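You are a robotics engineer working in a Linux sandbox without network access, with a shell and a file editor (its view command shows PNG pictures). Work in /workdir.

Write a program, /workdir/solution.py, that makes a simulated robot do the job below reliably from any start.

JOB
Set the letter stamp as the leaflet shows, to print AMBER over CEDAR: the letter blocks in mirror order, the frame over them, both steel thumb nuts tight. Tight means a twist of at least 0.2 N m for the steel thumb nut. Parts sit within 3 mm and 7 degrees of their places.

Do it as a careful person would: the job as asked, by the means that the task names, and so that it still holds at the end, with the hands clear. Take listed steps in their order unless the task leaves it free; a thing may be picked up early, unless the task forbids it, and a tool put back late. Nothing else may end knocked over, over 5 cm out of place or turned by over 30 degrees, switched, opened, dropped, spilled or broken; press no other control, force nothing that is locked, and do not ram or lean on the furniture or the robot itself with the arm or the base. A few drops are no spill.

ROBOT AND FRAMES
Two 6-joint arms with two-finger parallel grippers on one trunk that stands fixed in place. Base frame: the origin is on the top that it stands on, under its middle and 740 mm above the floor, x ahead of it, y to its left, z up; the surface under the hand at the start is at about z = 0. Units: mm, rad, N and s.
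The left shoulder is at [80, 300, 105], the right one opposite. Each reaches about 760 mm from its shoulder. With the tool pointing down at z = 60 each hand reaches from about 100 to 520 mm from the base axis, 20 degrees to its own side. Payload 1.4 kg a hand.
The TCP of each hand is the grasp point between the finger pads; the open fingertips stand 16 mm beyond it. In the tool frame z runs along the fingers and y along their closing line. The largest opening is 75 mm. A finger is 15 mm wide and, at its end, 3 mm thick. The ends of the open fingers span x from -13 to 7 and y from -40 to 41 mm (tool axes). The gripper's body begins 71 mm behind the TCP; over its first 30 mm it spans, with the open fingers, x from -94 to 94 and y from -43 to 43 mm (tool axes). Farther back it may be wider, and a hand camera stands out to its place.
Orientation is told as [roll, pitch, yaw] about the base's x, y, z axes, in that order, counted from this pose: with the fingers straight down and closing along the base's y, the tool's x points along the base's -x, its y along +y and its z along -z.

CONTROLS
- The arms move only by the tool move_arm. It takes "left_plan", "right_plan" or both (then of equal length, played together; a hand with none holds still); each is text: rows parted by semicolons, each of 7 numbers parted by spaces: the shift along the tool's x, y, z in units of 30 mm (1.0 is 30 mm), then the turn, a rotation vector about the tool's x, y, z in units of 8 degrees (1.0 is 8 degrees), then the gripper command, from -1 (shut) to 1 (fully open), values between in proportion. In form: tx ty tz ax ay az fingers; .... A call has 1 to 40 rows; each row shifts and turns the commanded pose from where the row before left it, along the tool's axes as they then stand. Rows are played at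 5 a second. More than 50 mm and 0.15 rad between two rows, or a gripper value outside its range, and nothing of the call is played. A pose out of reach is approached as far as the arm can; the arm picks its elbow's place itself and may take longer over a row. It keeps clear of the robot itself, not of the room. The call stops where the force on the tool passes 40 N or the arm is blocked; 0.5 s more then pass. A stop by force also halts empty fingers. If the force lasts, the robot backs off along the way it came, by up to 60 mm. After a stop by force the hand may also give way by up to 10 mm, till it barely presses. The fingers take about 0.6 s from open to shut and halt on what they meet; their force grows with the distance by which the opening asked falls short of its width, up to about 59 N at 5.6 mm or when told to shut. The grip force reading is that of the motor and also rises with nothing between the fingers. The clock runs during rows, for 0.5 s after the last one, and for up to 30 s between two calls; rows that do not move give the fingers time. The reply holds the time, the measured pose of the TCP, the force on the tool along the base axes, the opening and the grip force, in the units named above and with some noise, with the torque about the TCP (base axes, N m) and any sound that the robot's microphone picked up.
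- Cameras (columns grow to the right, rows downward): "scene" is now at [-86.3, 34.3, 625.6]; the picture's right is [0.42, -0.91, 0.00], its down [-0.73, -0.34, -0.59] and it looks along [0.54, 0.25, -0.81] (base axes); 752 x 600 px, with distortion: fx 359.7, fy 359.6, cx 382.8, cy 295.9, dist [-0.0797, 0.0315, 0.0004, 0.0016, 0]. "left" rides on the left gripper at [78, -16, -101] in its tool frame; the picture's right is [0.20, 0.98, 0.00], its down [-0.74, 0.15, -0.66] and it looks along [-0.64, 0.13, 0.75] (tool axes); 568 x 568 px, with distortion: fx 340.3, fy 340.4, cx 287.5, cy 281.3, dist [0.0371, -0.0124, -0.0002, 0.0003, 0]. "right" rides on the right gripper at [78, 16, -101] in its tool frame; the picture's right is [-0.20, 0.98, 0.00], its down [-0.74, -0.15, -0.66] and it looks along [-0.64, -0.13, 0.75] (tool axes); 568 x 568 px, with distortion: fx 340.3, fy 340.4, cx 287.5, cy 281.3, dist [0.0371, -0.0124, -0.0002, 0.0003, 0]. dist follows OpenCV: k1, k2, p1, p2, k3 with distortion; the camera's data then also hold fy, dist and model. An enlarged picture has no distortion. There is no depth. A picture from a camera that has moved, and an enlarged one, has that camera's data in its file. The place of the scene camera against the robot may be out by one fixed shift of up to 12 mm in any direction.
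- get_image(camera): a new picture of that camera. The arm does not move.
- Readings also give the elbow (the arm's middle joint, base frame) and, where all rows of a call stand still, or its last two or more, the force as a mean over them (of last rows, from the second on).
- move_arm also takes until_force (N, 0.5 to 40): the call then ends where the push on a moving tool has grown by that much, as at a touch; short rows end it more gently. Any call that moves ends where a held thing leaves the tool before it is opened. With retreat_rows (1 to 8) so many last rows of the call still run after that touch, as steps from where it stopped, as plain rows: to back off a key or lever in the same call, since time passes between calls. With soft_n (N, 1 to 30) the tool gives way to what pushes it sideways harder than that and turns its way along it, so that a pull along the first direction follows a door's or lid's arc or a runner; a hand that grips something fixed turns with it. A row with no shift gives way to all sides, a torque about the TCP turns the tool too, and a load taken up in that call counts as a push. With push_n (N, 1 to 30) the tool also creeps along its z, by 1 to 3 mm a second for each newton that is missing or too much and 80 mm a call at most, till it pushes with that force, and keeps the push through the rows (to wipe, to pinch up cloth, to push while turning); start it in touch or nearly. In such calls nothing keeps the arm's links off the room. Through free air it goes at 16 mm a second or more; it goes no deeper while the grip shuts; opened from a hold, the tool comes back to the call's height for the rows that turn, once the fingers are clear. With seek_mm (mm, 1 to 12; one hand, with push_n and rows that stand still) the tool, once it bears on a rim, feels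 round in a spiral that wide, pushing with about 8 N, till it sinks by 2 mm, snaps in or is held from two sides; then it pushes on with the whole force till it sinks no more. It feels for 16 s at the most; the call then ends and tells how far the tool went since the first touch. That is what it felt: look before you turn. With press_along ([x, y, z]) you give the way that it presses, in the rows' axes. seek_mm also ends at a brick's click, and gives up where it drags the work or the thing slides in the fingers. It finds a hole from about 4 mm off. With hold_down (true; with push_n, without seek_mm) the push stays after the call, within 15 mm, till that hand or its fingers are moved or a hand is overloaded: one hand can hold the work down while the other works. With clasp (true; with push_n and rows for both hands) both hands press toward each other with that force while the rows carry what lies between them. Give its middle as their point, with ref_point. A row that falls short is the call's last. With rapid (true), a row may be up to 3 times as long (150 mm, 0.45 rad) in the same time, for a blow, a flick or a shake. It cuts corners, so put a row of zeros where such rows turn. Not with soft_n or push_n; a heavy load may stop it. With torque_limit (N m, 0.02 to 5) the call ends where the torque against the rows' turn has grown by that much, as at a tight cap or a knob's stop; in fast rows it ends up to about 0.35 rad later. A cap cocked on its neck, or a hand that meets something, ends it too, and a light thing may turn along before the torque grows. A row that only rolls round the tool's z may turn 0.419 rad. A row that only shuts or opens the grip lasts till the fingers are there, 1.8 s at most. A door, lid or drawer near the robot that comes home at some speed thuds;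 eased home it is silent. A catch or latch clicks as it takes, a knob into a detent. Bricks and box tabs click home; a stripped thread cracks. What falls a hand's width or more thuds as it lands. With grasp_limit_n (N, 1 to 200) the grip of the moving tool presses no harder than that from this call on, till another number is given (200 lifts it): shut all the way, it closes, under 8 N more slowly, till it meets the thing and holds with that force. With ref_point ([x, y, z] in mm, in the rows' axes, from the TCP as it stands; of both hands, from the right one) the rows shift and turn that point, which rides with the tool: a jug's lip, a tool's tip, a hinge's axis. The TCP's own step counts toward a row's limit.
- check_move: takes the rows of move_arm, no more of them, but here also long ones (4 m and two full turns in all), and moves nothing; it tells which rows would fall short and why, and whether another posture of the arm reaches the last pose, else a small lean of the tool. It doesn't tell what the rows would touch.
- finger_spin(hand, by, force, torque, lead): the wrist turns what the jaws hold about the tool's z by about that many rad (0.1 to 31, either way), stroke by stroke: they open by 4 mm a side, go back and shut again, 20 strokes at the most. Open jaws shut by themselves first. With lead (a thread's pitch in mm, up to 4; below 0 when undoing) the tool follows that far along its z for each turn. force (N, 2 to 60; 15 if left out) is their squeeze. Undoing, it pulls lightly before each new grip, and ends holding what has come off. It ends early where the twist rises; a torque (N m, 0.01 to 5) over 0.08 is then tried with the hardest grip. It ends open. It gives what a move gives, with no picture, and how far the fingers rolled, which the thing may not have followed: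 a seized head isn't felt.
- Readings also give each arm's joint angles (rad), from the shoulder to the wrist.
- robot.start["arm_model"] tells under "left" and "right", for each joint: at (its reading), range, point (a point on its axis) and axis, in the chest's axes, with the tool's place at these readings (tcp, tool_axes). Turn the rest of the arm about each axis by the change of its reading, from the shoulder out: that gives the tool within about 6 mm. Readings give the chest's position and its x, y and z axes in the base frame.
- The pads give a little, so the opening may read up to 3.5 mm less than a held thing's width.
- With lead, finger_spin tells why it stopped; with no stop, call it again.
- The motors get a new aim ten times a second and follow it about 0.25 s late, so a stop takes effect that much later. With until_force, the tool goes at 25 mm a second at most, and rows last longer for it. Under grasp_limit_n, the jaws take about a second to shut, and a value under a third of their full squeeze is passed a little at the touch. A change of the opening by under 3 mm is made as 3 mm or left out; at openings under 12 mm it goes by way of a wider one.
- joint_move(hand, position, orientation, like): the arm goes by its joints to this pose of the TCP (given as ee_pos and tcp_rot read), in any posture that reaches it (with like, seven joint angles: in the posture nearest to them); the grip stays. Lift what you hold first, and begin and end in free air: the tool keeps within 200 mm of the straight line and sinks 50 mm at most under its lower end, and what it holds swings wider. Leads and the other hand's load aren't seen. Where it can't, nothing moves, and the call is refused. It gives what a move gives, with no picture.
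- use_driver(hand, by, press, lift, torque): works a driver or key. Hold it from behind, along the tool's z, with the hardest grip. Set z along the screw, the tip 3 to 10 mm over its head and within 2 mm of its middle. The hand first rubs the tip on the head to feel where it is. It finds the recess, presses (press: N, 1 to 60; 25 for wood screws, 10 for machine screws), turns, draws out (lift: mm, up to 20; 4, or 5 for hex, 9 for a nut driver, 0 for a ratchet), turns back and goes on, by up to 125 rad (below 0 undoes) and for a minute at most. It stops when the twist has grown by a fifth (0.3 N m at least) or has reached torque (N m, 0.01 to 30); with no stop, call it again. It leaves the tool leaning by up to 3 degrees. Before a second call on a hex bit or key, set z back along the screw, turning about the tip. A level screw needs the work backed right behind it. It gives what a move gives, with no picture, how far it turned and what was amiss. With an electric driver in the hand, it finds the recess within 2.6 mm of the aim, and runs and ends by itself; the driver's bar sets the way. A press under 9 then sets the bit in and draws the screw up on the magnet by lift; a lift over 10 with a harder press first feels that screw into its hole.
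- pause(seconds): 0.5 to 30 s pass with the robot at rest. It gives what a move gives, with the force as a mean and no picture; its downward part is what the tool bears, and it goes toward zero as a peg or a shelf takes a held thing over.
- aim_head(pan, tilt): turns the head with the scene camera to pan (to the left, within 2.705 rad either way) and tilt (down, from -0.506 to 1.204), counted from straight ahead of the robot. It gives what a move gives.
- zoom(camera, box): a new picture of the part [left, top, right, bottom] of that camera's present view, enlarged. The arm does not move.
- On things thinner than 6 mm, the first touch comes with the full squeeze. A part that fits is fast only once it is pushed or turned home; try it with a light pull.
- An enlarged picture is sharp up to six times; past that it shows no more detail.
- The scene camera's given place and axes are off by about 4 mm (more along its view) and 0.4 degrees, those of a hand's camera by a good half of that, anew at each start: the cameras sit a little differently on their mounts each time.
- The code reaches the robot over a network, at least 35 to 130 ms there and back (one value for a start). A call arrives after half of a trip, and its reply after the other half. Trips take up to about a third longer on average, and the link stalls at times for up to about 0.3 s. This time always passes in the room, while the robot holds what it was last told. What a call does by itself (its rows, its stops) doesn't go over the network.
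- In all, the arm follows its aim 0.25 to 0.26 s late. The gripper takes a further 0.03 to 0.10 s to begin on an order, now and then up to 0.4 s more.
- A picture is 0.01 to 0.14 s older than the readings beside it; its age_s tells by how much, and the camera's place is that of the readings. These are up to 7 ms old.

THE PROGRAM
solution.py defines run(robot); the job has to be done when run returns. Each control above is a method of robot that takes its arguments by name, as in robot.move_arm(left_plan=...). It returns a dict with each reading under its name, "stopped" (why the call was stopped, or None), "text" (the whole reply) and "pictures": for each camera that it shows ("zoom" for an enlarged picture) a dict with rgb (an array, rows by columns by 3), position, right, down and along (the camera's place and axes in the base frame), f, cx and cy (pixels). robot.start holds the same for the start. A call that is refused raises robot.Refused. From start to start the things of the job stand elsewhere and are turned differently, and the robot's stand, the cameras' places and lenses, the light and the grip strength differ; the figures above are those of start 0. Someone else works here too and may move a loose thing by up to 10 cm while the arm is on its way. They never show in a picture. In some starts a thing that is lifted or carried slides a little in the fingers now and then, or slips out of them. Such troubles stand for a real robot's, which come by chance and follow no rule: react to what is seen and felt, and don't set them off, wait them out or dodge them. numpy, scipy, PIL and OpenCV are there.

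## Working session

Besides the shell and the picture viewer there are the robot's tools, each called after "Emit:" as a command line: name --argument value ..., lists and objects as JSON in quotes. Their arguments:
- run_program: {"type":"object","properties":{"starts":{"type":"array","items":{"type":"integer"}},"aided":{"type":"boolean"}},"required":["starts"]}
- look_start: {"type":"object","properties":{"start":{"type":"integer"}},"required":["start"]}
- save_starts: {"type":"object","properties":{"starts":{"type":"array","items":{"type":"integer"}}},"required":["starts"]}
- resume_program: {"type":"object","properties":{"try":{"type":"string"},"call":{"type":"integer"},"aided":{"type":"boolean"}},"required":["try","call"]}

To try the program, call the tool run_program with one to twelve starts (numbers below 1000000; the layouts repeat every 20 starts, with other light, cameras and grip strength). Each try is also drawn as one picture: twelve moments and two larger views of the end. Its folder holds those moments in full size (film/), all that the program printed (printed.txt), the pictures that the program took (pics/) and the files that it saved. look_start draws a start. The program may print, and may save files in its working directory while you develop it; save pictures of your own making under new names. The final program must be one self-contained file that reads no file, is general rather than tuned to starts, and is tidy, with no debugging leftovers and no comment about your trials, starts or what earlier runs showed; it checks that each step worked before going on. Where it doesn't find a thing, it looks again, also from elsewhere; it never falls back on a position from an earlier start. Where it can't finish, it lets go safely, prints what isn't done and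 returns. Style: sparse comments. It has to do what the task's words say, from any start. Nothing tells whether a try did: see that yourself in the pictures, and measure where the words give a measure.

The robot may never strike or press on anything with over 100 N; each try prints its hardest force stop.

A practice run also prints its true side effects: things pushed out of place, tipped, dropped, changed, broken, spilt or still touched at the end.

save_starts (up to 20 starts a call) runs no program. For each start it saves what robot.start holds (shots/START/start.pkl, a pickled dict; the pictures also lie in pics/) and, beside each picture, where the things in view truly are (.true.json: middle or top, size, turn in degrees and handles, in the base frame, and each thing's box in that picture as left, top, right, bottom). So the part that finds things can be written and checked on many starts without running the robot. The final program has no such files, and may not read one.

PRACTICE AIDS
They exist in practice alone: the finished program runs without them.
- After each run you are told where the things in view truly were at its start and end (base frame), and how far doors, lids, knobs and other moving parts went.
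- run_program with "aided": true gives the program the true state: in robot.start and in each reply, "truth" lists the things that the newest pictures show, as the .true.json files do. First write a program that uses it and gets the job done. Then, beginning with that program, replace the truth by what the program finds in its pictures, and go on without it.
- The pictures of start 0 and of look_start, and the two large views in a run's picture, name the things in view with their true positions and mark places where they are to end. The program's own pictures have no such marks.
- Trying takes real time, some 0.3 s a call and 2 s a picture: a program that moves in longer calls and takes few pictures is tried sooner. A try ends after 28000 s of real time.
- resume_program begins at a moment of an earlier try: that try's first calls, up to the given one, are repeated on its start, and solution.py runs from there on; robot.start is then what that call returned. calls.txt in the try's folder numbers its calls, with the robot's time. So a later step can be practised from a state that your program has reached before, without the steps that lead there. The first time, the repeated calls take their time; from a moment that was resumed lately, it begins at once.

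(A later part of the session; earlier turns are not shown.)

```bash
cd /workdir && sed -n 1,300p src/e_world.py
```

```text
# ---------------------------------------------------------------- the things on the table

class Landmark:
    """The tray or the holder: it lies flat, and the parts on it tell the cameras where they are."""

    def __init__(self, belief, name, shape, half, colour):
        self.belief, self.name, self.shape, self.half, self.colour = belief, name, shape, half, colour
        self.block, self.known = belief.add([0, 0, 0]), False

    @property
    def T(self):
        x, y, yaw = self.belief.x[self.block]
        return flat(x, y, 0, yaw)

    def put(self, T, spread=10.):
        self.belief.loosen(self.block, [spread, spread, rad(.3 * spread)], 0.)
        self.belief.x[self.block] = T[0, 3], T[1, 3], yaw_of(T)

    def corners(self, height, margin=0.):
        x, y = np.add(self.half, margin)
        return apply(self.T, box_corners((-x, -y, 0), (x, y, height)))

    def outside(self, point):
        """How far a point lies beyond its outline."""
        return max(abs(apply(inv(self.T), point)[:2]) - self.half)


def label(name):
    return 'letter ' + name if name in LETTERS else name


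def kind(name):
    return 'letter' if name in LETTERS else name.split()[-1]


class Part:
    """A letter block, the frame or a nut. It goes with its base: a landmark or a hand."""

    def __init__(self, name, T, base, seat=None, eye=None):
        self.name, self.shape, self.seat = name, SHAPES[name], seat
        self.label = label(name)
        self.base, self.local = base, inv(base.T) @ T
        self.home, self.gripped, self.eye = None, None, eye

    @property
    def T(self):
        return self.base.T @ self.local

    def put(self, T, base=None):
        self.base = base or self.base
        self.local = inv(self.base.T) @ T

    def square(self):
        """The pads have centred the part between them and turned it to their faces."""
        R = self.local[:3, :3]
        if kind(self.name) == 'nut':
            face = np.cross(R[:, 2], np.cross((0, 1, 0), R[:, 2]))
        else:
            face = R[:, np.argmax(abs(R[1]))]
        self.local = pose(self.local[:3, 3] * (1, 0, 1), turn(np.cross(face, (0, np.sign(face[1]), 0))) @ R)

    def slid(self):
        d = gap(self.local, self.gripped)
        return norm(d[:3]) + 10 * norm(d[3:])


def best_fit(name, view, starts, covariance, others, prior=None):
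    """The best fit of one part by itself, from some poses."""
    scale = view.f[0] / view.local(starts[0][:3, 3])[2]
    reach, spacing = (1.3, 1.6) if name in LETTERS else (3., 2.5)
    return max((fit_edges(SHAPES[name], T, [view], covariance, reach, others, prior, max(5., spacing * scale))
                for T in starts), key=lambda fit: fit.support * min(1., fit.count / 15))


def distinct(found):
    """Of some scores and poses, the best at each place, best first."""
    best = []
    for score, T in sorted(found, key=lambda one: -one[0]):
        if all(norm(T[:3, 3] - U[:3, 3]) > 10 for _, U in best):
            best.append((score, T))
    return best


class World:
    def __init__(self, robot):
        self.robot, self.belief = robot, Belief()
        self.head = Head(robot, self.belief)
        self.hands = [Hand(robot, self.belief, side) for side in ('left', 'right')]
        self.tray = Landmark(self.belief, 'tray', TRAY, TRAY_HALF, 'wood')
        self.holder = Landmark(self.belief, 'holder', HOLDER, HOLDER_HALF, 'brass')
        self.parts, self.oriented = [], False
        self.clutter, self.leaflet = np.zeros((0, 3)), None
        self.spares, self.upset, self.awkward = {}, False, []

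    def loose(self, name):
        return [p for p in self.parts if p.name == name and p.seat is None]

    def seated(self, seat):
        return next((p for p in self.parts if p.seat == seat), None)

    def held(self):
        return next((p for p in self.parts if p.base in self.hands), None)

    def fallen(self):
        return [p for p in self.parts if p.name in FALLEN]

    def wanted(self):
        """The names of the parts to keep track of: the spare letters too, once something has fallen."""
        return [name for name, _ in SEATS] + list(self.spares) * self.upset

    def missing(self):
        names = collections.Counter(self.wanted()) - collections.Counter(p.name for p in self.parts)
        return collections.Counter(map(kind, names.elements())) - collections.Counter(kind(p.name) for p in self.fallen())

    def strays(self):
        """The spare letters that a fall has put out of their places."""
        gaps = {p.name: gap(p.T, self.tray.T @ self.spares[p.name]) for p in self.parts if p.name in self.spares}
        return [name for name in self.spares if self.upset
                and (name not in gaps or norm(gaps[name][:2]) > 30 or abs(gaps[name][5]) > .4)]

    def nearest(self, point):
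        return min((self.tray, self.holder), key=lambda mark: mark.outside(point))

    def ground(self, point):
        return RIM if self.holder.outside(point) < 0 else TRAY_FLOOR if self.tray.outside(point) < 0 else 0.

    def around(self, *things):
        """All that may hide some things."""
        return Shape.joined([(t.shape, t.T) for t in self.parts + [self.holder] if t not in things])

    def obstacles(self, but):
        fixed = [(RAIL_BARS, self.tray.T @ pose((*RAILS_AT, 0))), (STUDS, self.holder.T), (TABLE, np.eye(4))]
        return Shape.joined(fixed + [(t.shape, t.T) for t in self.parts + [self.holder, self.tray] if t is not but])

    # following what is known

    def sight(self, eye, view, mark, without=None):
        """Lays a landmark and its parts on a picture, and learns from that where the camera and the landmark are."""
        members = [p for p in self.parts if p.base is mark and p is not without and p.name not in FALLEN]
        shape = Shape.joined([(mark.shape, np.eye(4))] + [(p.shape, p.local) for p in members])
        L, others = mark.T, self.around(mark, *members)
        carry = np.eye(6)
        carry[:3, 3:] = np.cross(np.eye(3), L[:3, 3] - eye.T[:3, 3]).T
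        C = np.zeros((6, len(self.belief.x)))
        C[:, eye.block] = -carry @ eye.basis()
        C[[0, 1, 5], mark.block] = np.eye(3)

        def covariance():
            return C @ self.belief.P @ C.T + doubt([.1] * 3 + [rad(.05)] * 3)

        def search():
            lean = 1.5 * max(spread[3:5])
            for tilt in ((0, 0), (lean, 0), (-lean, 0), (0, lean), (0, -lean))[:5 if lean > rad(1.5) else 1]:
                poses = variants(nudged(L, np.r_[0, 0, 0, tilt, 0]), steps(2 * spread[5], rad(3)),
                                 steps(1.5 * spread[2], norm(view.local(L[:3, 3])) / 25))
                yield from search_edges(shape, poses, view, 12 + 3 * max(spread[:2]), others, mark.colour)

        def fitted(U, slack):
            S = covariance() + doubt(slack)
            fit = fit_edges(shape, U, [view], S, 4.5, others, L)
            for _ in range(4 if fit.support < .9 else 0):
                again = fit_edges(shape, fit.T, [view], S, 6, others, L)
                if again.support < fit.support + .01:
                    break
                fit = again
            fit.pull = (fit.information + np.linalg.inv(S)) @ gap(fit.T, L)
            return fit

        def moved():
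            return np.linalg.solve(fit.information + np.linalg.inv(covariance()), fit.pull)

        spread, fit = np.sqrt(np.diag(covariance())), None
        eye.place(view)
        if max(spread[:3]) < 2.5:
            fit, free = fitted(L, [0] * 6), fitted(L, [3] * 3 + [.012] * 3)
            fit = free if free.support > fit.support + .015 else fit
        if not fit or fit.support < .76 or fit.count < 25:
            bar = max(.7, fit.support + .08) if fit else .7
            for U in search():
                other = fitted(U, (3, 3, 2, .005, .005, .02))
                if other.count > 25 and other.support > bar and shape.match(view, other.T, mark.colour, others) > .62:
                    fit, bar = other, other.support
                if bar > .85:
                    break
        if not fit or fit.count < 25 or fit.support < (.55 if shape.match(view, fit.T, mark.colour, others) > .9 else .66):
            return None
        surprise = gap(fit.T, L)
        if surprise @ np.linalg.solve(covariance(), moved()) > 25:
            self.belief.loosen(mark.block, abs(surprise[[0, 1, 5]]) * (norm(surprise[:2]) > 4) + (.3, .3, .002))
            if eye in self.hands:
                self.belief.loosen(eye.play, np.minimum(abs(surprise), [3] * 3 + [.015] * 3))
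        self.belief.learn(C, covariance(), moved(), fit.information)
        eye.place(view)
        if fit.support < .85:
            self.adjust(members, view)
        return fit

    def adjust(self, parts, view):
        """Parts have some play where they stand: lays each on the picture by itself."""
        for part in parts:
            covariance = doubt((.6, .6, .02, 1e-4, 1e-4, 1e-4 if part.name == 'nut' else .01))
            fit = best_fit(part.name, view, [part.T], covariance, self.around(part))
            if fit.count > 25 and fit.support > .85:
                part.put(fit.T)

    def in_hand(self, part, view, standing=False):
        """Measures how a held part sits between the fingers. It may have slid along the pads, or been pushed
        aside by them where it still stands."""
        name, tool, others = part.name, part.base.T, self.around(part)
        step = 1.5 if name in LETTERS else 3.
        if name in FALLEN:
            starts = [shifted(part.T, x * tool[:3, 0]) for x in steps(3, step)]
            fit = best_fit(name, view, starts, doubt((1.5, .2, 1, .004, .1, .004), tool), others)
        elif standing:
            covariance = doubt((1, 1, .15, .003, .003, 1e-4 if name == 'nut' else .01), part.T)
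            fit = best_fit(name, view, [shifted(part.T, x * tool[:3, 0]) for x in steps(3, step)], covariance, others)
        else:
            fit = best_fit(name, view, [part.T], doubt((.4, .15, .4, .004, .012, .004), tool), others)
        if fit.support < .82 and not standing:
            pads = pose((0, 0, TIP - 5))
            starts = [tool @ pads @ pose((x, 0, z), turn((0, angle, 0))) @ inv(pads) @ part.local for x, z, angle in
                      itertools.product(steps(7, step), (0,) if name in LETTERS else steps(4, 4), steps(.2, .1))]
            other = best_fit(name, view, starts, doubt((1.5, .2, 1.5, .004, .04, .004), tool), others)
            for _ in range(3):
                other = best_fit(name, view, [other.T], doubt((3, .2, 3, .004, .1, .004), tool), others, part.T)
            if other.support > fit.support + .1:
                fit = other
        if fit.support < .55:
            raise Trouble('the %s is not seen in the hand' % part.label)
        part.put(fit.T)
        return fit

    def check_seat(self, seat, view):
        """Looks whether its part sits in a seat of the holder, and notes what it finds.
        The frame and the nuts may still be some way up their studs."""
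        name, T = SEATS[seat][0], self.holder.T @ SEATS[seat][1]
        self.parts = [p for p in self.parts if p.seat != seat]
        rises, spread, bar = {'nut': ((0, 2.5, 5, 7.5), (.2, .2, 2, .01, .01, 1e-4), .6),
                              'frame': ((0, 3, 6), (.5, .5, 1.5, .01, .01, .005), .7)
                              }.get(name, ((0,), (.4, .4, 1, .01, .01, .02), .85))
        shape = SHAPES[name]
        fit = best_fit(name, view, [shifted(T, z * UP) for z in rises], doubt(spread, T), self.around())
        rise = np.clip(gap(fit.T, T)[2], 0, rises[-1])
        T = shifted(T, rise * UP * (rise > 2.5 or name == 'nut'))
        if name in LETTERS and shape.likeness(view, fit.T) > .5:
            bar = .7
        if fit.support > bar and fit.count > 12 and abs(apply(fit.T, shape.edges) - apply(T, shape.edges)).max() < 3:
            self.parts.append(Part(name, T, self.holder, seat))
        return fit

    # finding things

    def rests(self, name, T, eye):
        """The poses in which a part looks as at T and has something under it."""
        ray = eye - apply(T, (0, 0, SHAPES[name].top))
        on_holder = (RIM, *{'frame': (STUD_TOP,), 'nut': (NUT_SEAT,)}.get(name, (NUT_SEAT, RIM - POCKET_DEPTH)))
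        for z in (0., TRAY_FLOOR, RAILS, *on_holder):
            U = shifted(T, ray * (z - T[2, 3]) / ray[2])
            if self.holder.outside(U[:3, 3]) < 0:
                levels = on_holder
            elif name == 'frame' and max(abs(apply(inv(self.tray.T), U[:3, 3])[:2] - RAILS_AT) - (45, 35)) < 0:
                levels = (RAILS,)
            else:
                levels = (TRAY_FLOOR,) if self.tray.outside(U[:3, 3]) < 0 else (0.,)
            if z in levels:
                yield U

    def identify(self, guesses, view, part=None):
        """The name and pose that fit best among some guesses for one part, if any fits well."""
        best, others = (0., None), self.around(part)
        for rank, (name, T) in enumerate(guesses):
            covariance = doubt((2, 2, .05, 1e-4, 1e-4, 1e-4 if name == 'nut' else .1))
            level = flat(*T[:3, 3], yaw_of(T))
            fit = best_fit(name, view, list(self.rests(name, level, view.T[:3, 3])) or [level], covariance, others)
            fit = best_fit(name, view, [fit.T], covariance, others)
            for _ in range(3 if name == 'frame' and fit.support < .85 else 0):
                aslant = best_fit(name, view, [T, fit.T], doubt((3, 3, 4, .08, .05, .04), T), others)
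                fit = aslant if aslant.support > fit.support + .05 else fit
            likeness, front = 1., 0.
            if name in LETTERS:
                likeness, front = SHAPES[name].likeness(view, fit.T), SHAPES[name].front(view, fit.T, others)
            if name == 'nut':
                upended = [shifted(fit.T, z * UP) @ pose(R=turn((math.pi, 0, 0))) for z in (5.6, MIDDLE['nut'])]
                likeness = dark_end('fallen nut', view, shifted(fit.T, MIDDLE['nut'] * UP))
                likeness *= best_fit('fallen nut', view, upended, covariance, others).support < fit.support
            expected = part is not None and name == part.name and norm(gap(fit.T, part.T)[3:]) < .5
            if expected and fit.support > .86:
                likeness = max(likeness, .75)
            if fit.support > .74 and fit.count > (50 if name == 'frame' else 20) and likeness > .55:
                best = max(best, (likeness + fit.support + .1 * expected + .15 * front, (name, fit.T)), key=lambda b: b[0])
            elif fit.support < .55 and name in LETTERS and rank == 0:
                break
        return best[1]

    def gather(self, view, middle, half):
        """Adds the loose parts that a picture shows within half mm of a place."""
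        def at(z):
            return np.r_[middle[:2], z]
```

```bash
cd /workdir && sed -n 301,560p src/e_world.py; cat src/f_plan.py
```

```text
        places = letter_guesses(view, at(30), half)
        if 'frame' in self.missing():
            places.insert(0, [('frame', T) for T in outline_guesses(FRAME, view, at(22), half, steps(1.57, .05), 3)])
        if 'nut' in self.missing():
            places += [[('nut', T)] for T in outline_guesses(NUT, view, at(20), half, (0,), 8)]
        for guesses in places:
            printed = self.before_leaflet(apply(guesses[0][1], (0, 0, 20))) < 12
            found = None if printed or self.taken(*guesses[0], 5) else self.identify(guesses, view)
            if found and not self.taken(*found, 9):
                self.add(*found, view.T[:3, 3])

    def add(self, name, T, eye):
        """Notes a part that seems to stand upright; on the tray's rim, or where it can't be taken, it counts as fallen."""
        at = T[:3, 3]
        if kind(name) in MIDDLE and name in self.wanted():
            if abs(self.tray.outside(at) + 3) < 15 or self.failures(T) > 1:
                name, T = 'fallen ' + kind(name), shifted(T, MIDDLE[kind(name)] * UP)
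        self.parts.append(Part(name, T, self.nearest(at), eye=eye))

    def taken(self, name, T, within):
        """Whether another part is known to be there, or the frame over it; a nut on a stud is not loose."""
        if kind(name) == 'nut' and STUDS.distance(apply(inv(self.holder.T), T[None, :3, 3]) * (1, 1, 0)) < 6:
            return True
        for part in self.parts:
            d = apply(inv(part.T), T[:3, 3])
            if part.name == 'frame' != name:
                if name not in LETTERS and d[2] < 0 and max(abs(d[:2]) - FRAME_HALF) < 0:
                    return True
            elif norm(gap(part.T, T)[:2]) < within + 7 * ('nut' in (name, part.name)) and (name != 'frame' or part.name == name):
                return True
        return False

    def tumbled(self, name, view, middle, half, part=None):
        """Scores and poses of fallen parts, any way up, within half mm of a point. They lie on the ground,
        or else on the line of sight along which the part given was seen before."""
        shape, eye, others, props = FALLEN[name], view.T[:3, 3], self.around(part), self.obstacles(part)
        colour = 'cream' if kind(name) == 'letter' else 'steel'
        near, beside = (view.centred(middle, half + 20, 1.5) for _ in range(2))
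        for other in self.parts:
            if other is not part and other.name != 'frame':
                near.cover(apply(other.T, other.shape.edges.reshape(-1, 3) * .8 + (0, 0, 2)), 0)
        beside.free &= near.free
        beside.cover(self.holder.corners(RIM), 0)
        leaning, level = doubt((2, 2, .5, .2, .2, .2)), doubt((2, 2, 1, .01, .01, .2))
        if part:
            sight = (middle - part.eye) / norm(middle - part.eye)
            leaning[:3, :3] = 1.2 ** 2 * np.eye(3) + 15 ** 2 * np.outer(sight, sight)

        def placed(T, grounded):
            ray = (T[:3, 3] - eye) / norm(T[:3, 3] - eye)
            if grounded:
                return shifted(T, ray * (self.ground(T[:3, 3]) - apply(T, shape.edges)[..., 2].min()) / ray[2])
            weight = np.linalg.solve(leaning[:3, :3], ray)
            return shifted(T, ray * (weight @ (middle - T[:3, 3])) / (weight @ ray))

        def propped(T):
            P = apply(T, np.r_[shape.spots[:, :3], shape.edges[:, 0]])
            return self.holder.outside(T[:3, 3]) < 0 or props.distance(P[P[:, 2] > self.ground(T[:3, 3]) + 4.5]) < 4

        def fitted(T, covariance):
            anchor = middle if part and covariance is leaning else T[:3, 3]
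            fit = best_fit(name, view, [T], covariance, others, pose(anchor, T[:3, :3]))
            if fit.support > .55:
                fit = best_fit(name, view, [fit.T], covariance, others, pose(anchor, fit.T[:3, :3]))
            match = shape.match(view, fit.T, colour, others)
            free = near.shows(near.project(apply(fit.T, shape.spots[:, :3]))).mean()
            contrast = max(shape.stands_out(near, fit.T), shape.stands_out(beside, fit.T))
            score = (fit.support + .5 * contrast + .25 * (match + dark_end(name, view, fit.T)) + .2 * free
                     + .002 * min(fit.count, 70) + (.1 if covariance is level else 0 if propped(fit.T) else -.3) - .75)
            return score * (fit.count > (22 if part else 35) and match > .45), fit.T

        found, tried, poses = [], [], [pose(middle, R) for R in ATTITUDES[name]]
        for picture in (near, beside)[:2 if beside.free.mean() < near.free.mean() - .03 else 1]:
            for T in search_edges(shape, poses, picture, half, None, colour, 2, 250, 1 if part else 4):
                T = placed(T, not part)
                if (sum(norm(T[:3, 3] - p) < 8 for p in tried) < (25 if part else 7) and self.in_the_open(T[:3, 3])
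                        and (part or not self.taken(name, T, 9))):
                    tried.append(T[:3, 3])
                    found.append(fitted(T, leaning))
        for score, T in distinct(found)[:3]:
            if score > .5:
                found += [fitted(placed(pose(T[:3, 3], R), True), level) for R in RESTING[name]]
                found += [fitted(placed(pose(T[:3, 3], R), not part), leaning) for R in ATTITUDES[name] if colour == 'steel']
        return [(score, T) for score, T in distinct(found) if score > (.92 if part else 1.)]

    def gather_fallen(self, views):
        """Looks for what is still missing in any pose, in some pictures of places."""
        for name in (name for name in FALLEN if kind(name) in self.missing()):
            found = [(score - .05 * self.failures(T) - max(0., self.nearest(T[:3, 3]).outside(T[:3, 3]) - 80) / 800,
                      T, view.T[:3, 3])
                     for view, middle in views for score, T in self.tumbled(name, view, middle, 95)]
            for score, T, eye in sorted(found, key=lambda one: -one[0]):
                if score > .95 and kind(name) in self.missing() and not self.taken(name, T, 12):
                    self.parts.append(Part(name, T, self.nearest(T[:3, 3]), eye=eye))
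                    self.upset = True

    def failures(self, T):
        """How often a hand came for a part at T in vain."""
        return sum(norm((p - T[:3, 3])[:2]) < 15 for p in self.awkward)

    def find(self, part, view):
        """Measures a loose part anew from close by, and reads it again if it is a letter."""
        name, top = part.name, apply(part.T, (0, 0, part.shape.top))
        guesses = [(name, part.T)]
        if name in FALLEN:
            starts = search_edges(part.shape, [part.T], view, 8, self.around(part), keep=2) + [part.T]
            starts = [pose(T[:3, 3], part.T[:3, :3]) for T in starts]
            fit = best_fit(name, view, starts, doubt((2, 2, .5, .005, .005, .03)), self.around(part), part.T)
            found = (name, fit.T if fit.support > .6 else part.T) if fit.support > .4 else None
        else:
            for place in letter_guesses(view, top, 6, 2.)[:1] if name in LETTERS else ():
                guesses = place + guesses + [(name, pose(place[0][1][:3, 3], part.T[:3, :3]))]
            if name == 'nut':
                guesses += [(name, T) for T in outline_guesses(NUT, view, top, 8, (0,), 1)]
            found = self.identify(guesses, view, part) or self.identify([(name, part.T)], view, part)
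        if not found or found[0] != name:
            raise Trouble('the %s is not where it was' % part.label)
        part.put(found[1])

    def patch(self, view, mark):
        """The likeliest pose of a landmark, by its colour alone."""
        cell, half, level = 4., mark.half, mark.shape.top / 2
        X, Y = np.meshgrid(np.arange(-40, 680, cell), np.arange(-520, 520, cell))
        uv = view.project(np.stack([X, Y, X * 0 + level], -1))
        seen = np.where(view.shows(uv), view.sample(view.colour(mark.colour), uv), -1).astype(np.float32)
        reach = np.arange(-(half[0] + 50) // cell, (half[0] + 50) // cell + 1) * cell
        A, B = np.meshgrid(reach, reach)
        best = (-1., None)
        for yaw in np.radians(np.arange(-180, 0, 3)):
            out = np.maximum(abs(A * math.cos(yaw) + B * math.sin(yaw)) - half[0],
                             abs(B * math.cos(yaw) - A * math.sin(yaw)) - half[1])
            inside, edge, outside = out < 0, (out < 0) & (out > -14), (out > 4) & (out < 18)
            kernel = inside / inside.sum() + edge / edge.sum() - outside / outside.sum()
            score = cv2.filter2D(seen, -1, kernel, anchor=(int(np.argmin(abs(reach))),) * 2, borderType=cv2.BORDER_REPLICATE)
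            i = np.unravel_index(score.argmax(), score.shape)
            best = max(best, (score[i], flat(X[i], Y[i], 0, yaw)), key=lambda b: b[0])
        return best[1]

    def locate(self, mark, wide):
        """Finds a landmark with the scene camera, near where it was or else anywhere; gives an enlarged picture."""
        before, anywhere = mark.T, self.patch(wide, mark)
        if mark.known and abs(gap(anywhere, before)[5]) > math.pi / 2:
            anywhere = anywhere @ flat(0, 0, 0, math.pi)
        for T, spread in ((before, 5), (anywhere, 10), (before, 35)) if mark.known else ((anywhere, 10), (anywhere, 30)):
            mark.put(T, spread)
            view = self.head.zoom(mark.corners(30), 2.5 * spread)
            if self.sight(self.head, view, mark):
                self.oriented &= mark is self.tray or norm(gap(mark.T, before)[:2]) < 5
                mark.known = True
                return view
        mark.put(before)
        raise Trouble('the %s is not in sight' % mark.name)

    def orient(self, view):
        """Turns the holder's axes so that its red strip is in front, if the picture shows a long side well."""
        T = self.holder.T
        eye = apply(inv(T), view.T[:3, 3])
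        side = math.copysign(1, eye[1])
        P = np.array([(x, side * 36.1, z) for x in np.linspace(-25, 25, 11) for z in (11.5, 13, 14.5)])
        P = P[HOLDER.visible(P, view, T, Shape.joined([(p.shape, p.T) for p in self.parts + [self.tray]]))]
        facing = (abs(eye[1]) - 36) / norm(eye)
        if len(P) > 12 and facing > .1:
            uv = view.project(apply(T, P))
            red, brass = ((view.sample(view.colour(name), uv) > 0).mean() for name in ('red', 'brass'))
            self.oriented = red > .5 or (brass > .8 and facing > .25)
            if self.oriented and (side > 0) == (red > .5):
                self.belief.x[self.holder.block.start + 2] += math.pi

    def check_seats(self, view):
        """Letters that were seen in their pockets stay there once the frame is on."""
        for seat in range(10 if all(map(self.seated, range(11))) else 0, len(SEATS)):
            self.check_seat(seat, view)

    def tiles(self):
        """Places to look at: the tray and the holder first, then the table round them."""
        first = list(apply(self.tray.T, [(-80, 0, 20), (80, 0, 20)])) + [apply(self.holder.T, (0, 0, 20))]
        rest = [np.array([x, y, 20.]) for x in range(130, 600, 150) for y in range(-375, 400, 150)]
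        return first + sorted(rest, key=lambda p: min(self.tray.outside(p), self.holder.outside(p)))

    def survey(self, pan, tilt):
        """Finds everything anew with the scene camera."""
        wide = self.head.aim(pan, tilt)
        self.parts = [p for p in self.parts if p.seat is not None or p is self.held()]
        self.locate(self.tray, wide)
        if self.leaflet is None:
            self.leaflet = self.tray.T @ pose((0, 100, 0))
        view = self.locate(self.holder, wide)
        if not self.oriented:
            self.orient(view)
        self.check_seats(view)
        views = []
        for i, middle in enumerate(self.tiles()):
            if (i < 2 or self.missing() and (i < 3 or not self.fallen())) and wide.shows(wide.project(middle), 30):
                views.append((self.head.zoom(middle[None], 120), middle))
                self.gather(*views[-1], 95)
            if i > 1 and views:
                self.gather_fallen(views)
                views = []
        if not self.spares:
            self.spares = {p.name: p.local for p in self.parts
                           if p.base is self.tray and p.name in LETTERS and p.name not in self.wanted()}
        self.map_clutter(self.head.place(wide))

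    def map_clutter(self, view):
        """Takes every outline outside the job's things for the top of something tall."""
        for mark in (self.tray, self.holder):
            view.cover(mark.corners(45, 4), 3)
        for part in self.parts:
            view.cover(apply(part.T, part.shape.edges.reshape(-1, 3)), 6)
        tone = cv2.GaussianBlur(view.tone, (0, 0), .8)
        steep = np.hypot(*(np.linalg.norm(cv2.Sobel(tone, cv2.CV_32F, *o, scale=1 / 8), axis=2) for o in ((1, 0), (0, 1))))
        v, u = np.nonzero((steep > .06) & (view.free > 0))
        P = np.unique(np.rint(np.concatenate([view.on_level(np.c_[u, v], z) for z in (LOW, TALL)]) / 8), axis=0) * 8
        local = apply(inv(self.tray.T), P)
        self.clutter = P[(local[:, 1] < 0) | (abs(local[:, 0]) > 165)]

    def before_leaflet(self, P):
        """How far points lie in front of the leaflet, which leans back behind the tray."""
        P = apply(inv(self.leaflet), P)
        return .2 * P[..., 2] - P[..., 1]

    def before_robot(self, P):
        """How far points lie from the robot's trunk and the feet of its arms."""
        posts = ((-15, 0, 40), *((*hand.chain.point[0, :2], 60) for hand in self.hands))
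        return np.min([np.hypot(P[..., 0] - x, P[..., 1] - y) - r for x, y, r in posts], 0)

    def in_the_open(self, point):
        return self.before_leaflet(point) > 12 and self.before_robot(point) > 45

    def clearance(self, T, obstacles=None):
        """Roughly how far the gripper's bulk stays from the table's things, the leaflet and the robot.
        It has to stay above the things of the job, unless these are given as obstacles."""
        P = apply(T, GRIPPER if obstacles is None else UNDERSIDE)
        room = min(P[:, 2].min() - 48 if obstacles is None else 4 * obstacles.distance(P) - 32,
                   self.before_leaflet(P).min(), self.before_robot(P).min())
        if room < -15:
            return -math.inf
        near = self.clutter[np.linalg.norm(self.clutter[:, :2] - T[:2, 3], axis=1) < 170]
        apart = np.maximum(np.linalg.norm(P[:, None, :2] - near[:, :2], axis=2), P[:, 2:] - near[:, 2] + 8).min(initial=99)
        return min(room, apart if obstacles is None else 4 * apart - 40)


LOW, TALL = 32., 104.
FINGER = np.concatenate([np.linspace((x0, y0, TIP), (x1, y1, -14), 8) for x0, x1 in ((-5.7, -26.5), (.8, -9), (7.3, 7.9))
                         for y0, y1 in ((0, 0), (2.5, 6.8))])
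GRIPPER = np.array([(x, s * y, z) for s in (-1, 1) for x, y, z in
                    ((-100, 0, -52), (-100, 48, -58), (-45, 48, -58), (12, 48, -58), (-60, 25, -45), (55, 30, -85),
                     (96, 38, -80), (96, 0, -80), (100, 38, -125), (-90, 45, -160), (5, 45, -160))], float)
UNDERSIDE = np.concatenate([GRIPPER] + [np.linspace(a, b, 6) * (1, s, 1) for s in (-1, 1) for a, b in (
    ((-100, 0, -52), (-100, 48, -58)), ((96, 0, -80), (96, 38, -80)), ((-100, 48, -58), (12, 48, -58)),
    ((-70, 0, -56), (-70, 48, -56)), ((70, 0, -85), (70, 35, -85)), ((-27, 16, -14), (-60, 25, -45)))])


# ---------------------------------------------------------------- grips and routes

CLEAR = 52.
LEANS = (0, -7, 7, -14, 14, -21, 21)


class Grip:
    """A way to hold a part: the tool's pose in the part's axes, with the fingertips at a height."""

    def __init__(self, width, height, yaw, lean, offset=.8, depth=0.):
        self.width, self.opening, self.lean, self.cost = width, min(75., width + 12), lean, (lean / 12) ** 2
        self.T = hand_down(0, 0, height, rad(yaw)) @ pose(R=turn((0, rad(lean), 0))) @ pose((offset, 0, depth - TIP))


def letter_grips(yaws=(0, 90, 180, 270), neighbours=()):
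    """The fingers have to pass the letter's neighbours on the sides given."""
    profile = np.concatenate([np.linspace((7.3, 0, TIP), (7.9, 0, -14), 30),
                              np.linspace((-5.7, 0, TIP), (-26.5, 0, -14), 30)])
    grips = []
    for yaw, lean, offset in itertools.product(yaws, LEANS, (1.2, 3.5, -.5) if neighbours else (1.2,)):
        grip = Grip(13 if yaw % 180 else 15, LETTER_TOP - 10.3 + abs(lean) / 14, yaw, lean, offset)
        grip.cost += abs(offset - 1.2) / 8
        P = apply(grip.T, profile)
        for side in neighbours:
            reach = (side * P[P[:, 2] < LETTER_TOP - 3.3, 0]).max()
            grip.cost += 2 * max(0., reach - (PITCH - 7.3)) ** 2 + 2 * (side * grip.T[0, 0] > 0)
        grips.append(grip)
    return grips


def frame_grips(room):
    """The fingertips reach below the frame as far as there is room under it."""
    return [Grip(2 * FRAME_HALF[1], 6.5 * abs(math.sin(rad(lean))) - min(4.5, room - .8), yaw, lean)
            for yaw in (0, 180) for lean in range(-24, 25, 4)]


def fallen_grips(name):
    """Grips from all round, each with the tilt from which the part still drops onto its foot."""
    for lean, depth in itertools.product(range(-180, 180, 5), (5.5, 3.5, 1.5)):
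        steep = abs(lean) <= 70
        if kind(name) == 'nut':
            ways = [(25.4, 0., yaw, 24) for yaw in range(0, 360, 20)]
        else:
            ways = ([(15, 3.5 + depth / 4, yaw, 18) if steep else (20, -5., yaw, 18) for yaw in (0, 180)]
                    + [(13, 2. * steep, yaw, 28) for yaw in (90, 270)])
        for width, height, yaw, tilt in ways:
            grip = Grip(width, height, yaw, lean, 0., depth)
            grip.cost = (5.5 - depth) / (1 if kind(name) == 'nut' else 3)
            yield grip, tilt


NUT_GRIPS = [Grip(25.4, NUT_BOSS + 1.5, yaw, lean) for yaw in range(0, 360, 30) for lean in LEANS]


class Leg:
    """One carry: which hand takes the part how, and where to."""

    def __init__(self, cost=math.inf, hand=None, grip=None, goal=None, last=True):
        self.cost, self.hand, self.grip, self.goal, self.last = cost, hand, grip, goal, last


class Planner:
    def __init__(self, world):
        self.world, self.setbacks = world, []

    def strain(self, hand, T, rise=26., obstacles=None):
        """The cost of working at T: high near the joints' limits, near other things and where it went wrong before."""
        if hand.chain.solve(T)[1] < -.1:
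            return math.inf
        M = hand.command(T)
        margin = min(hand.chain.solve(shifted(M, z * UP))[1] for z in (-3, rise))
        if margin < .045:
            return math.inf
        again = sum(math.exp(-norm(gap(U, T) / (25, 25, 99, .2, .2, .2)) ** 2) for U in self.setbacks)
        return (max(0., .2 - margin) / .08) ** 2 + (max(0., 20 - self.world.clearance(T, obstacles)) / 7) ** 2 + 3 * again

    @staticmethod
    def crowding(T, grip, others):
        """The cost of the fingers' coming near other parts as they close at T."""
        P = np.concatenate([(FINGER + (0, width / 2, 0)) * (1, side, 1) for width in (grip.width, grip.opening) for side in (-1, 1)])
        return 3 * max(0., 2.5 - others.distance(apply(T, P))) ** 2

    def leg(self, part, start, goals, grips, busy, limit=math.inf):
        best, others = Leg(limit), self.world.around(part)
        for hand, grip in itertools.product(self.world.hands, sorted(grips, key=lambda g: g.cost)):
            cost = grip.cost + 3. * (busy not in (None, hand))
            cost += self.strain(hand, start @ grip.T) if cost < best.cost else 0
            cost += self.crowding(start @ grip.T, grip, others) if cost < best.cost else 0
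            for goal in goals:
                total = cost + .3 * norm(gap(goal, start)[3:])
                total += self.strain(hand, goal @ grip.T) if total < best.cost else 0
                if total < best.cost:
                    best = Leg(total, hand, grip, goal)
        return best

    def route(self, part, goals, grips, any_grips, busy):
        """The next leg towards one of the goals; it may be to a stop where the part is gripped anew."""
        best = self.leg(part, part.T, goals, grips, busy)
        for angle in (-90, 90, -120, 120, -60, 60, -150, 150) if best.cost > 10 and part.name in LETTERS else ():
            stop = part.T @ flat(0, 0, 0, rad(angle))
            first = self.leg(part, part.T, [stop], any_grips, busy, best.cost - 9)
            if first.hand:
                second = self.leg(part, stop, goals, grips, first.hand, best.cost - 9 - first.cost)
                if second.hand:
                    best = Leg(first.cost + 9 + second.cost, first.hand, first.grip, stop, False)
        return best

    def free_places(self, part, obstacles):
        """Level places with nothing near, best first, and what speaks against each."""
        world, places = self.world, []
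        for x, y in itertools.product(range(130, 500, 30), range(-300, 301, 30)):
            p = np.array([x, y, world.ground((x, y, 0))])
            ring = p + [(r * math.cos(a), r * math.sin(a), 4) for r in (0, 14, 28) for a in np.arange(12) * math.pi / 6]
            if (p[2] < RIM and obstacles.distance(ring) > 3 and world.before_leaflet(p) > 50
                    and np.linalg.norm(world.clutter[:, :2] - p[:2], axis=1).min(initial=99) > 45):
                places.append(((max(0., world.nearest(p).outside(p)) / 40) ** 2 + norm(p - part.T[:3, 3]) / 150, p))
        return sorted(places, key=lambda place: place[0])[:30]

    def pick_ups(self, part, obstacles, busy):
        """For each hand the best ways to pick up a fallen part and let it go upright, or else on its side:
        their cost, the grip, the hand's lean as it lets go, and the quarter turns that are then left."""
        best = {}
        for grip, tilt in fallen_grips(part.name):
            T = part.T @ grip.T
            if T[2, 2] > -.78 or T[2, 0] < -.37:
                continue
            crowding = self.crowding(T, grip, obstacles) + grip.cost + 12 * (1 + T[2, 2]) + 20 * min(0., T[2, 0]) ** 2
            for hand in self.world.hands:
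                strain = None
                for left, lean in itertools.product((0, -1, 1), (0, -14, 14, -28, -38, -44)):
                    askew = abs(wrap(grip.lean - 90 * left - lean, 360)) / (20 if left else tilt)
                    cost = crowding + 4 * askew ** 2 + (lean / 30) ** 2 + 3. * (busy is not hand) + 25 * abs(left)
                    if askew <= 1 and cost < best.get((hand, left, lean), (60,))[0]:
                        strain = self.strain(hand, T, 22, obstacles) if strain is None else strain
                        if cost + strain < best.get((hand, left, lean), (60,))[0]:
                            best[hand, left, lean] = cost + strain, hand, grip, lean, left
        return sorted(best.values(), key=lambda way: way[0])

    def righting(self, part, busy):
        """The leg that stands a fallen part up in a free place, or lays it where that can be done next."""
        best, obstacles = Leg(), self.world.obstacles(part)
        places = self.free_places(part, obstacles)
        for first, hand, grip, lean, left in self.pick_ups(part, obstacles, busy)[:8]:
            for (second, place), yaw in itertools.product(places, np.radians(range(0, 360, 30))):
                goal = hand_down(*place, yaw) @ pose(R=turn((0, rad(lean), 0)) @ grip.T[:3, :3].T)
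                goal[2, 3] += place[2] - apply(goal, part.shape.edges)[..., 2].min()
                cost = first + second
                cost += self.strain(hand, goal @ grip.T, 22, obstacles) if cost < best.cost else 0
                cost += self.crowding(goal @ grip.T, grip, obstacles) if cost < best.cost else 0
                if left and cost < best.cost:
                    again = pose(place) @ Grip(0, 6, deg(yaw) + 180 * (left > 0), 30).T
                    cost += min(self.strain(other, again, 22, obstacles) for other in self.world.hands)
                if cost < best.cost:
                    best = Leg(cost, hand, grip, goal, not left)
        return best

    def stroke(self, nut, busy):
        """The hand that can turn a nut best, and the yaws between which it can."""
        best = (0., None, 0., 0.)
        for hand in self.world.hands:
            yaws, run = hand.polar(nut)[0] + np.radians(np.arange(-105, 106, 5)), []
            for yaw in yaws:
                run = run + [yaw] if self.strain(hand, flat(*nut[:3, 3], yaw) @ NUT_GRIPS[0].T, 14) < 4 else []
                if run:
                    merit = min(run[-1] - run[0], 3.) + .5 * (hand is busy)
                    best = max(best, (merit, hand, run[-1], max(run[0], run[-1] - 3.3)), key=lambda b: b[0])
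        return best[1:]
```

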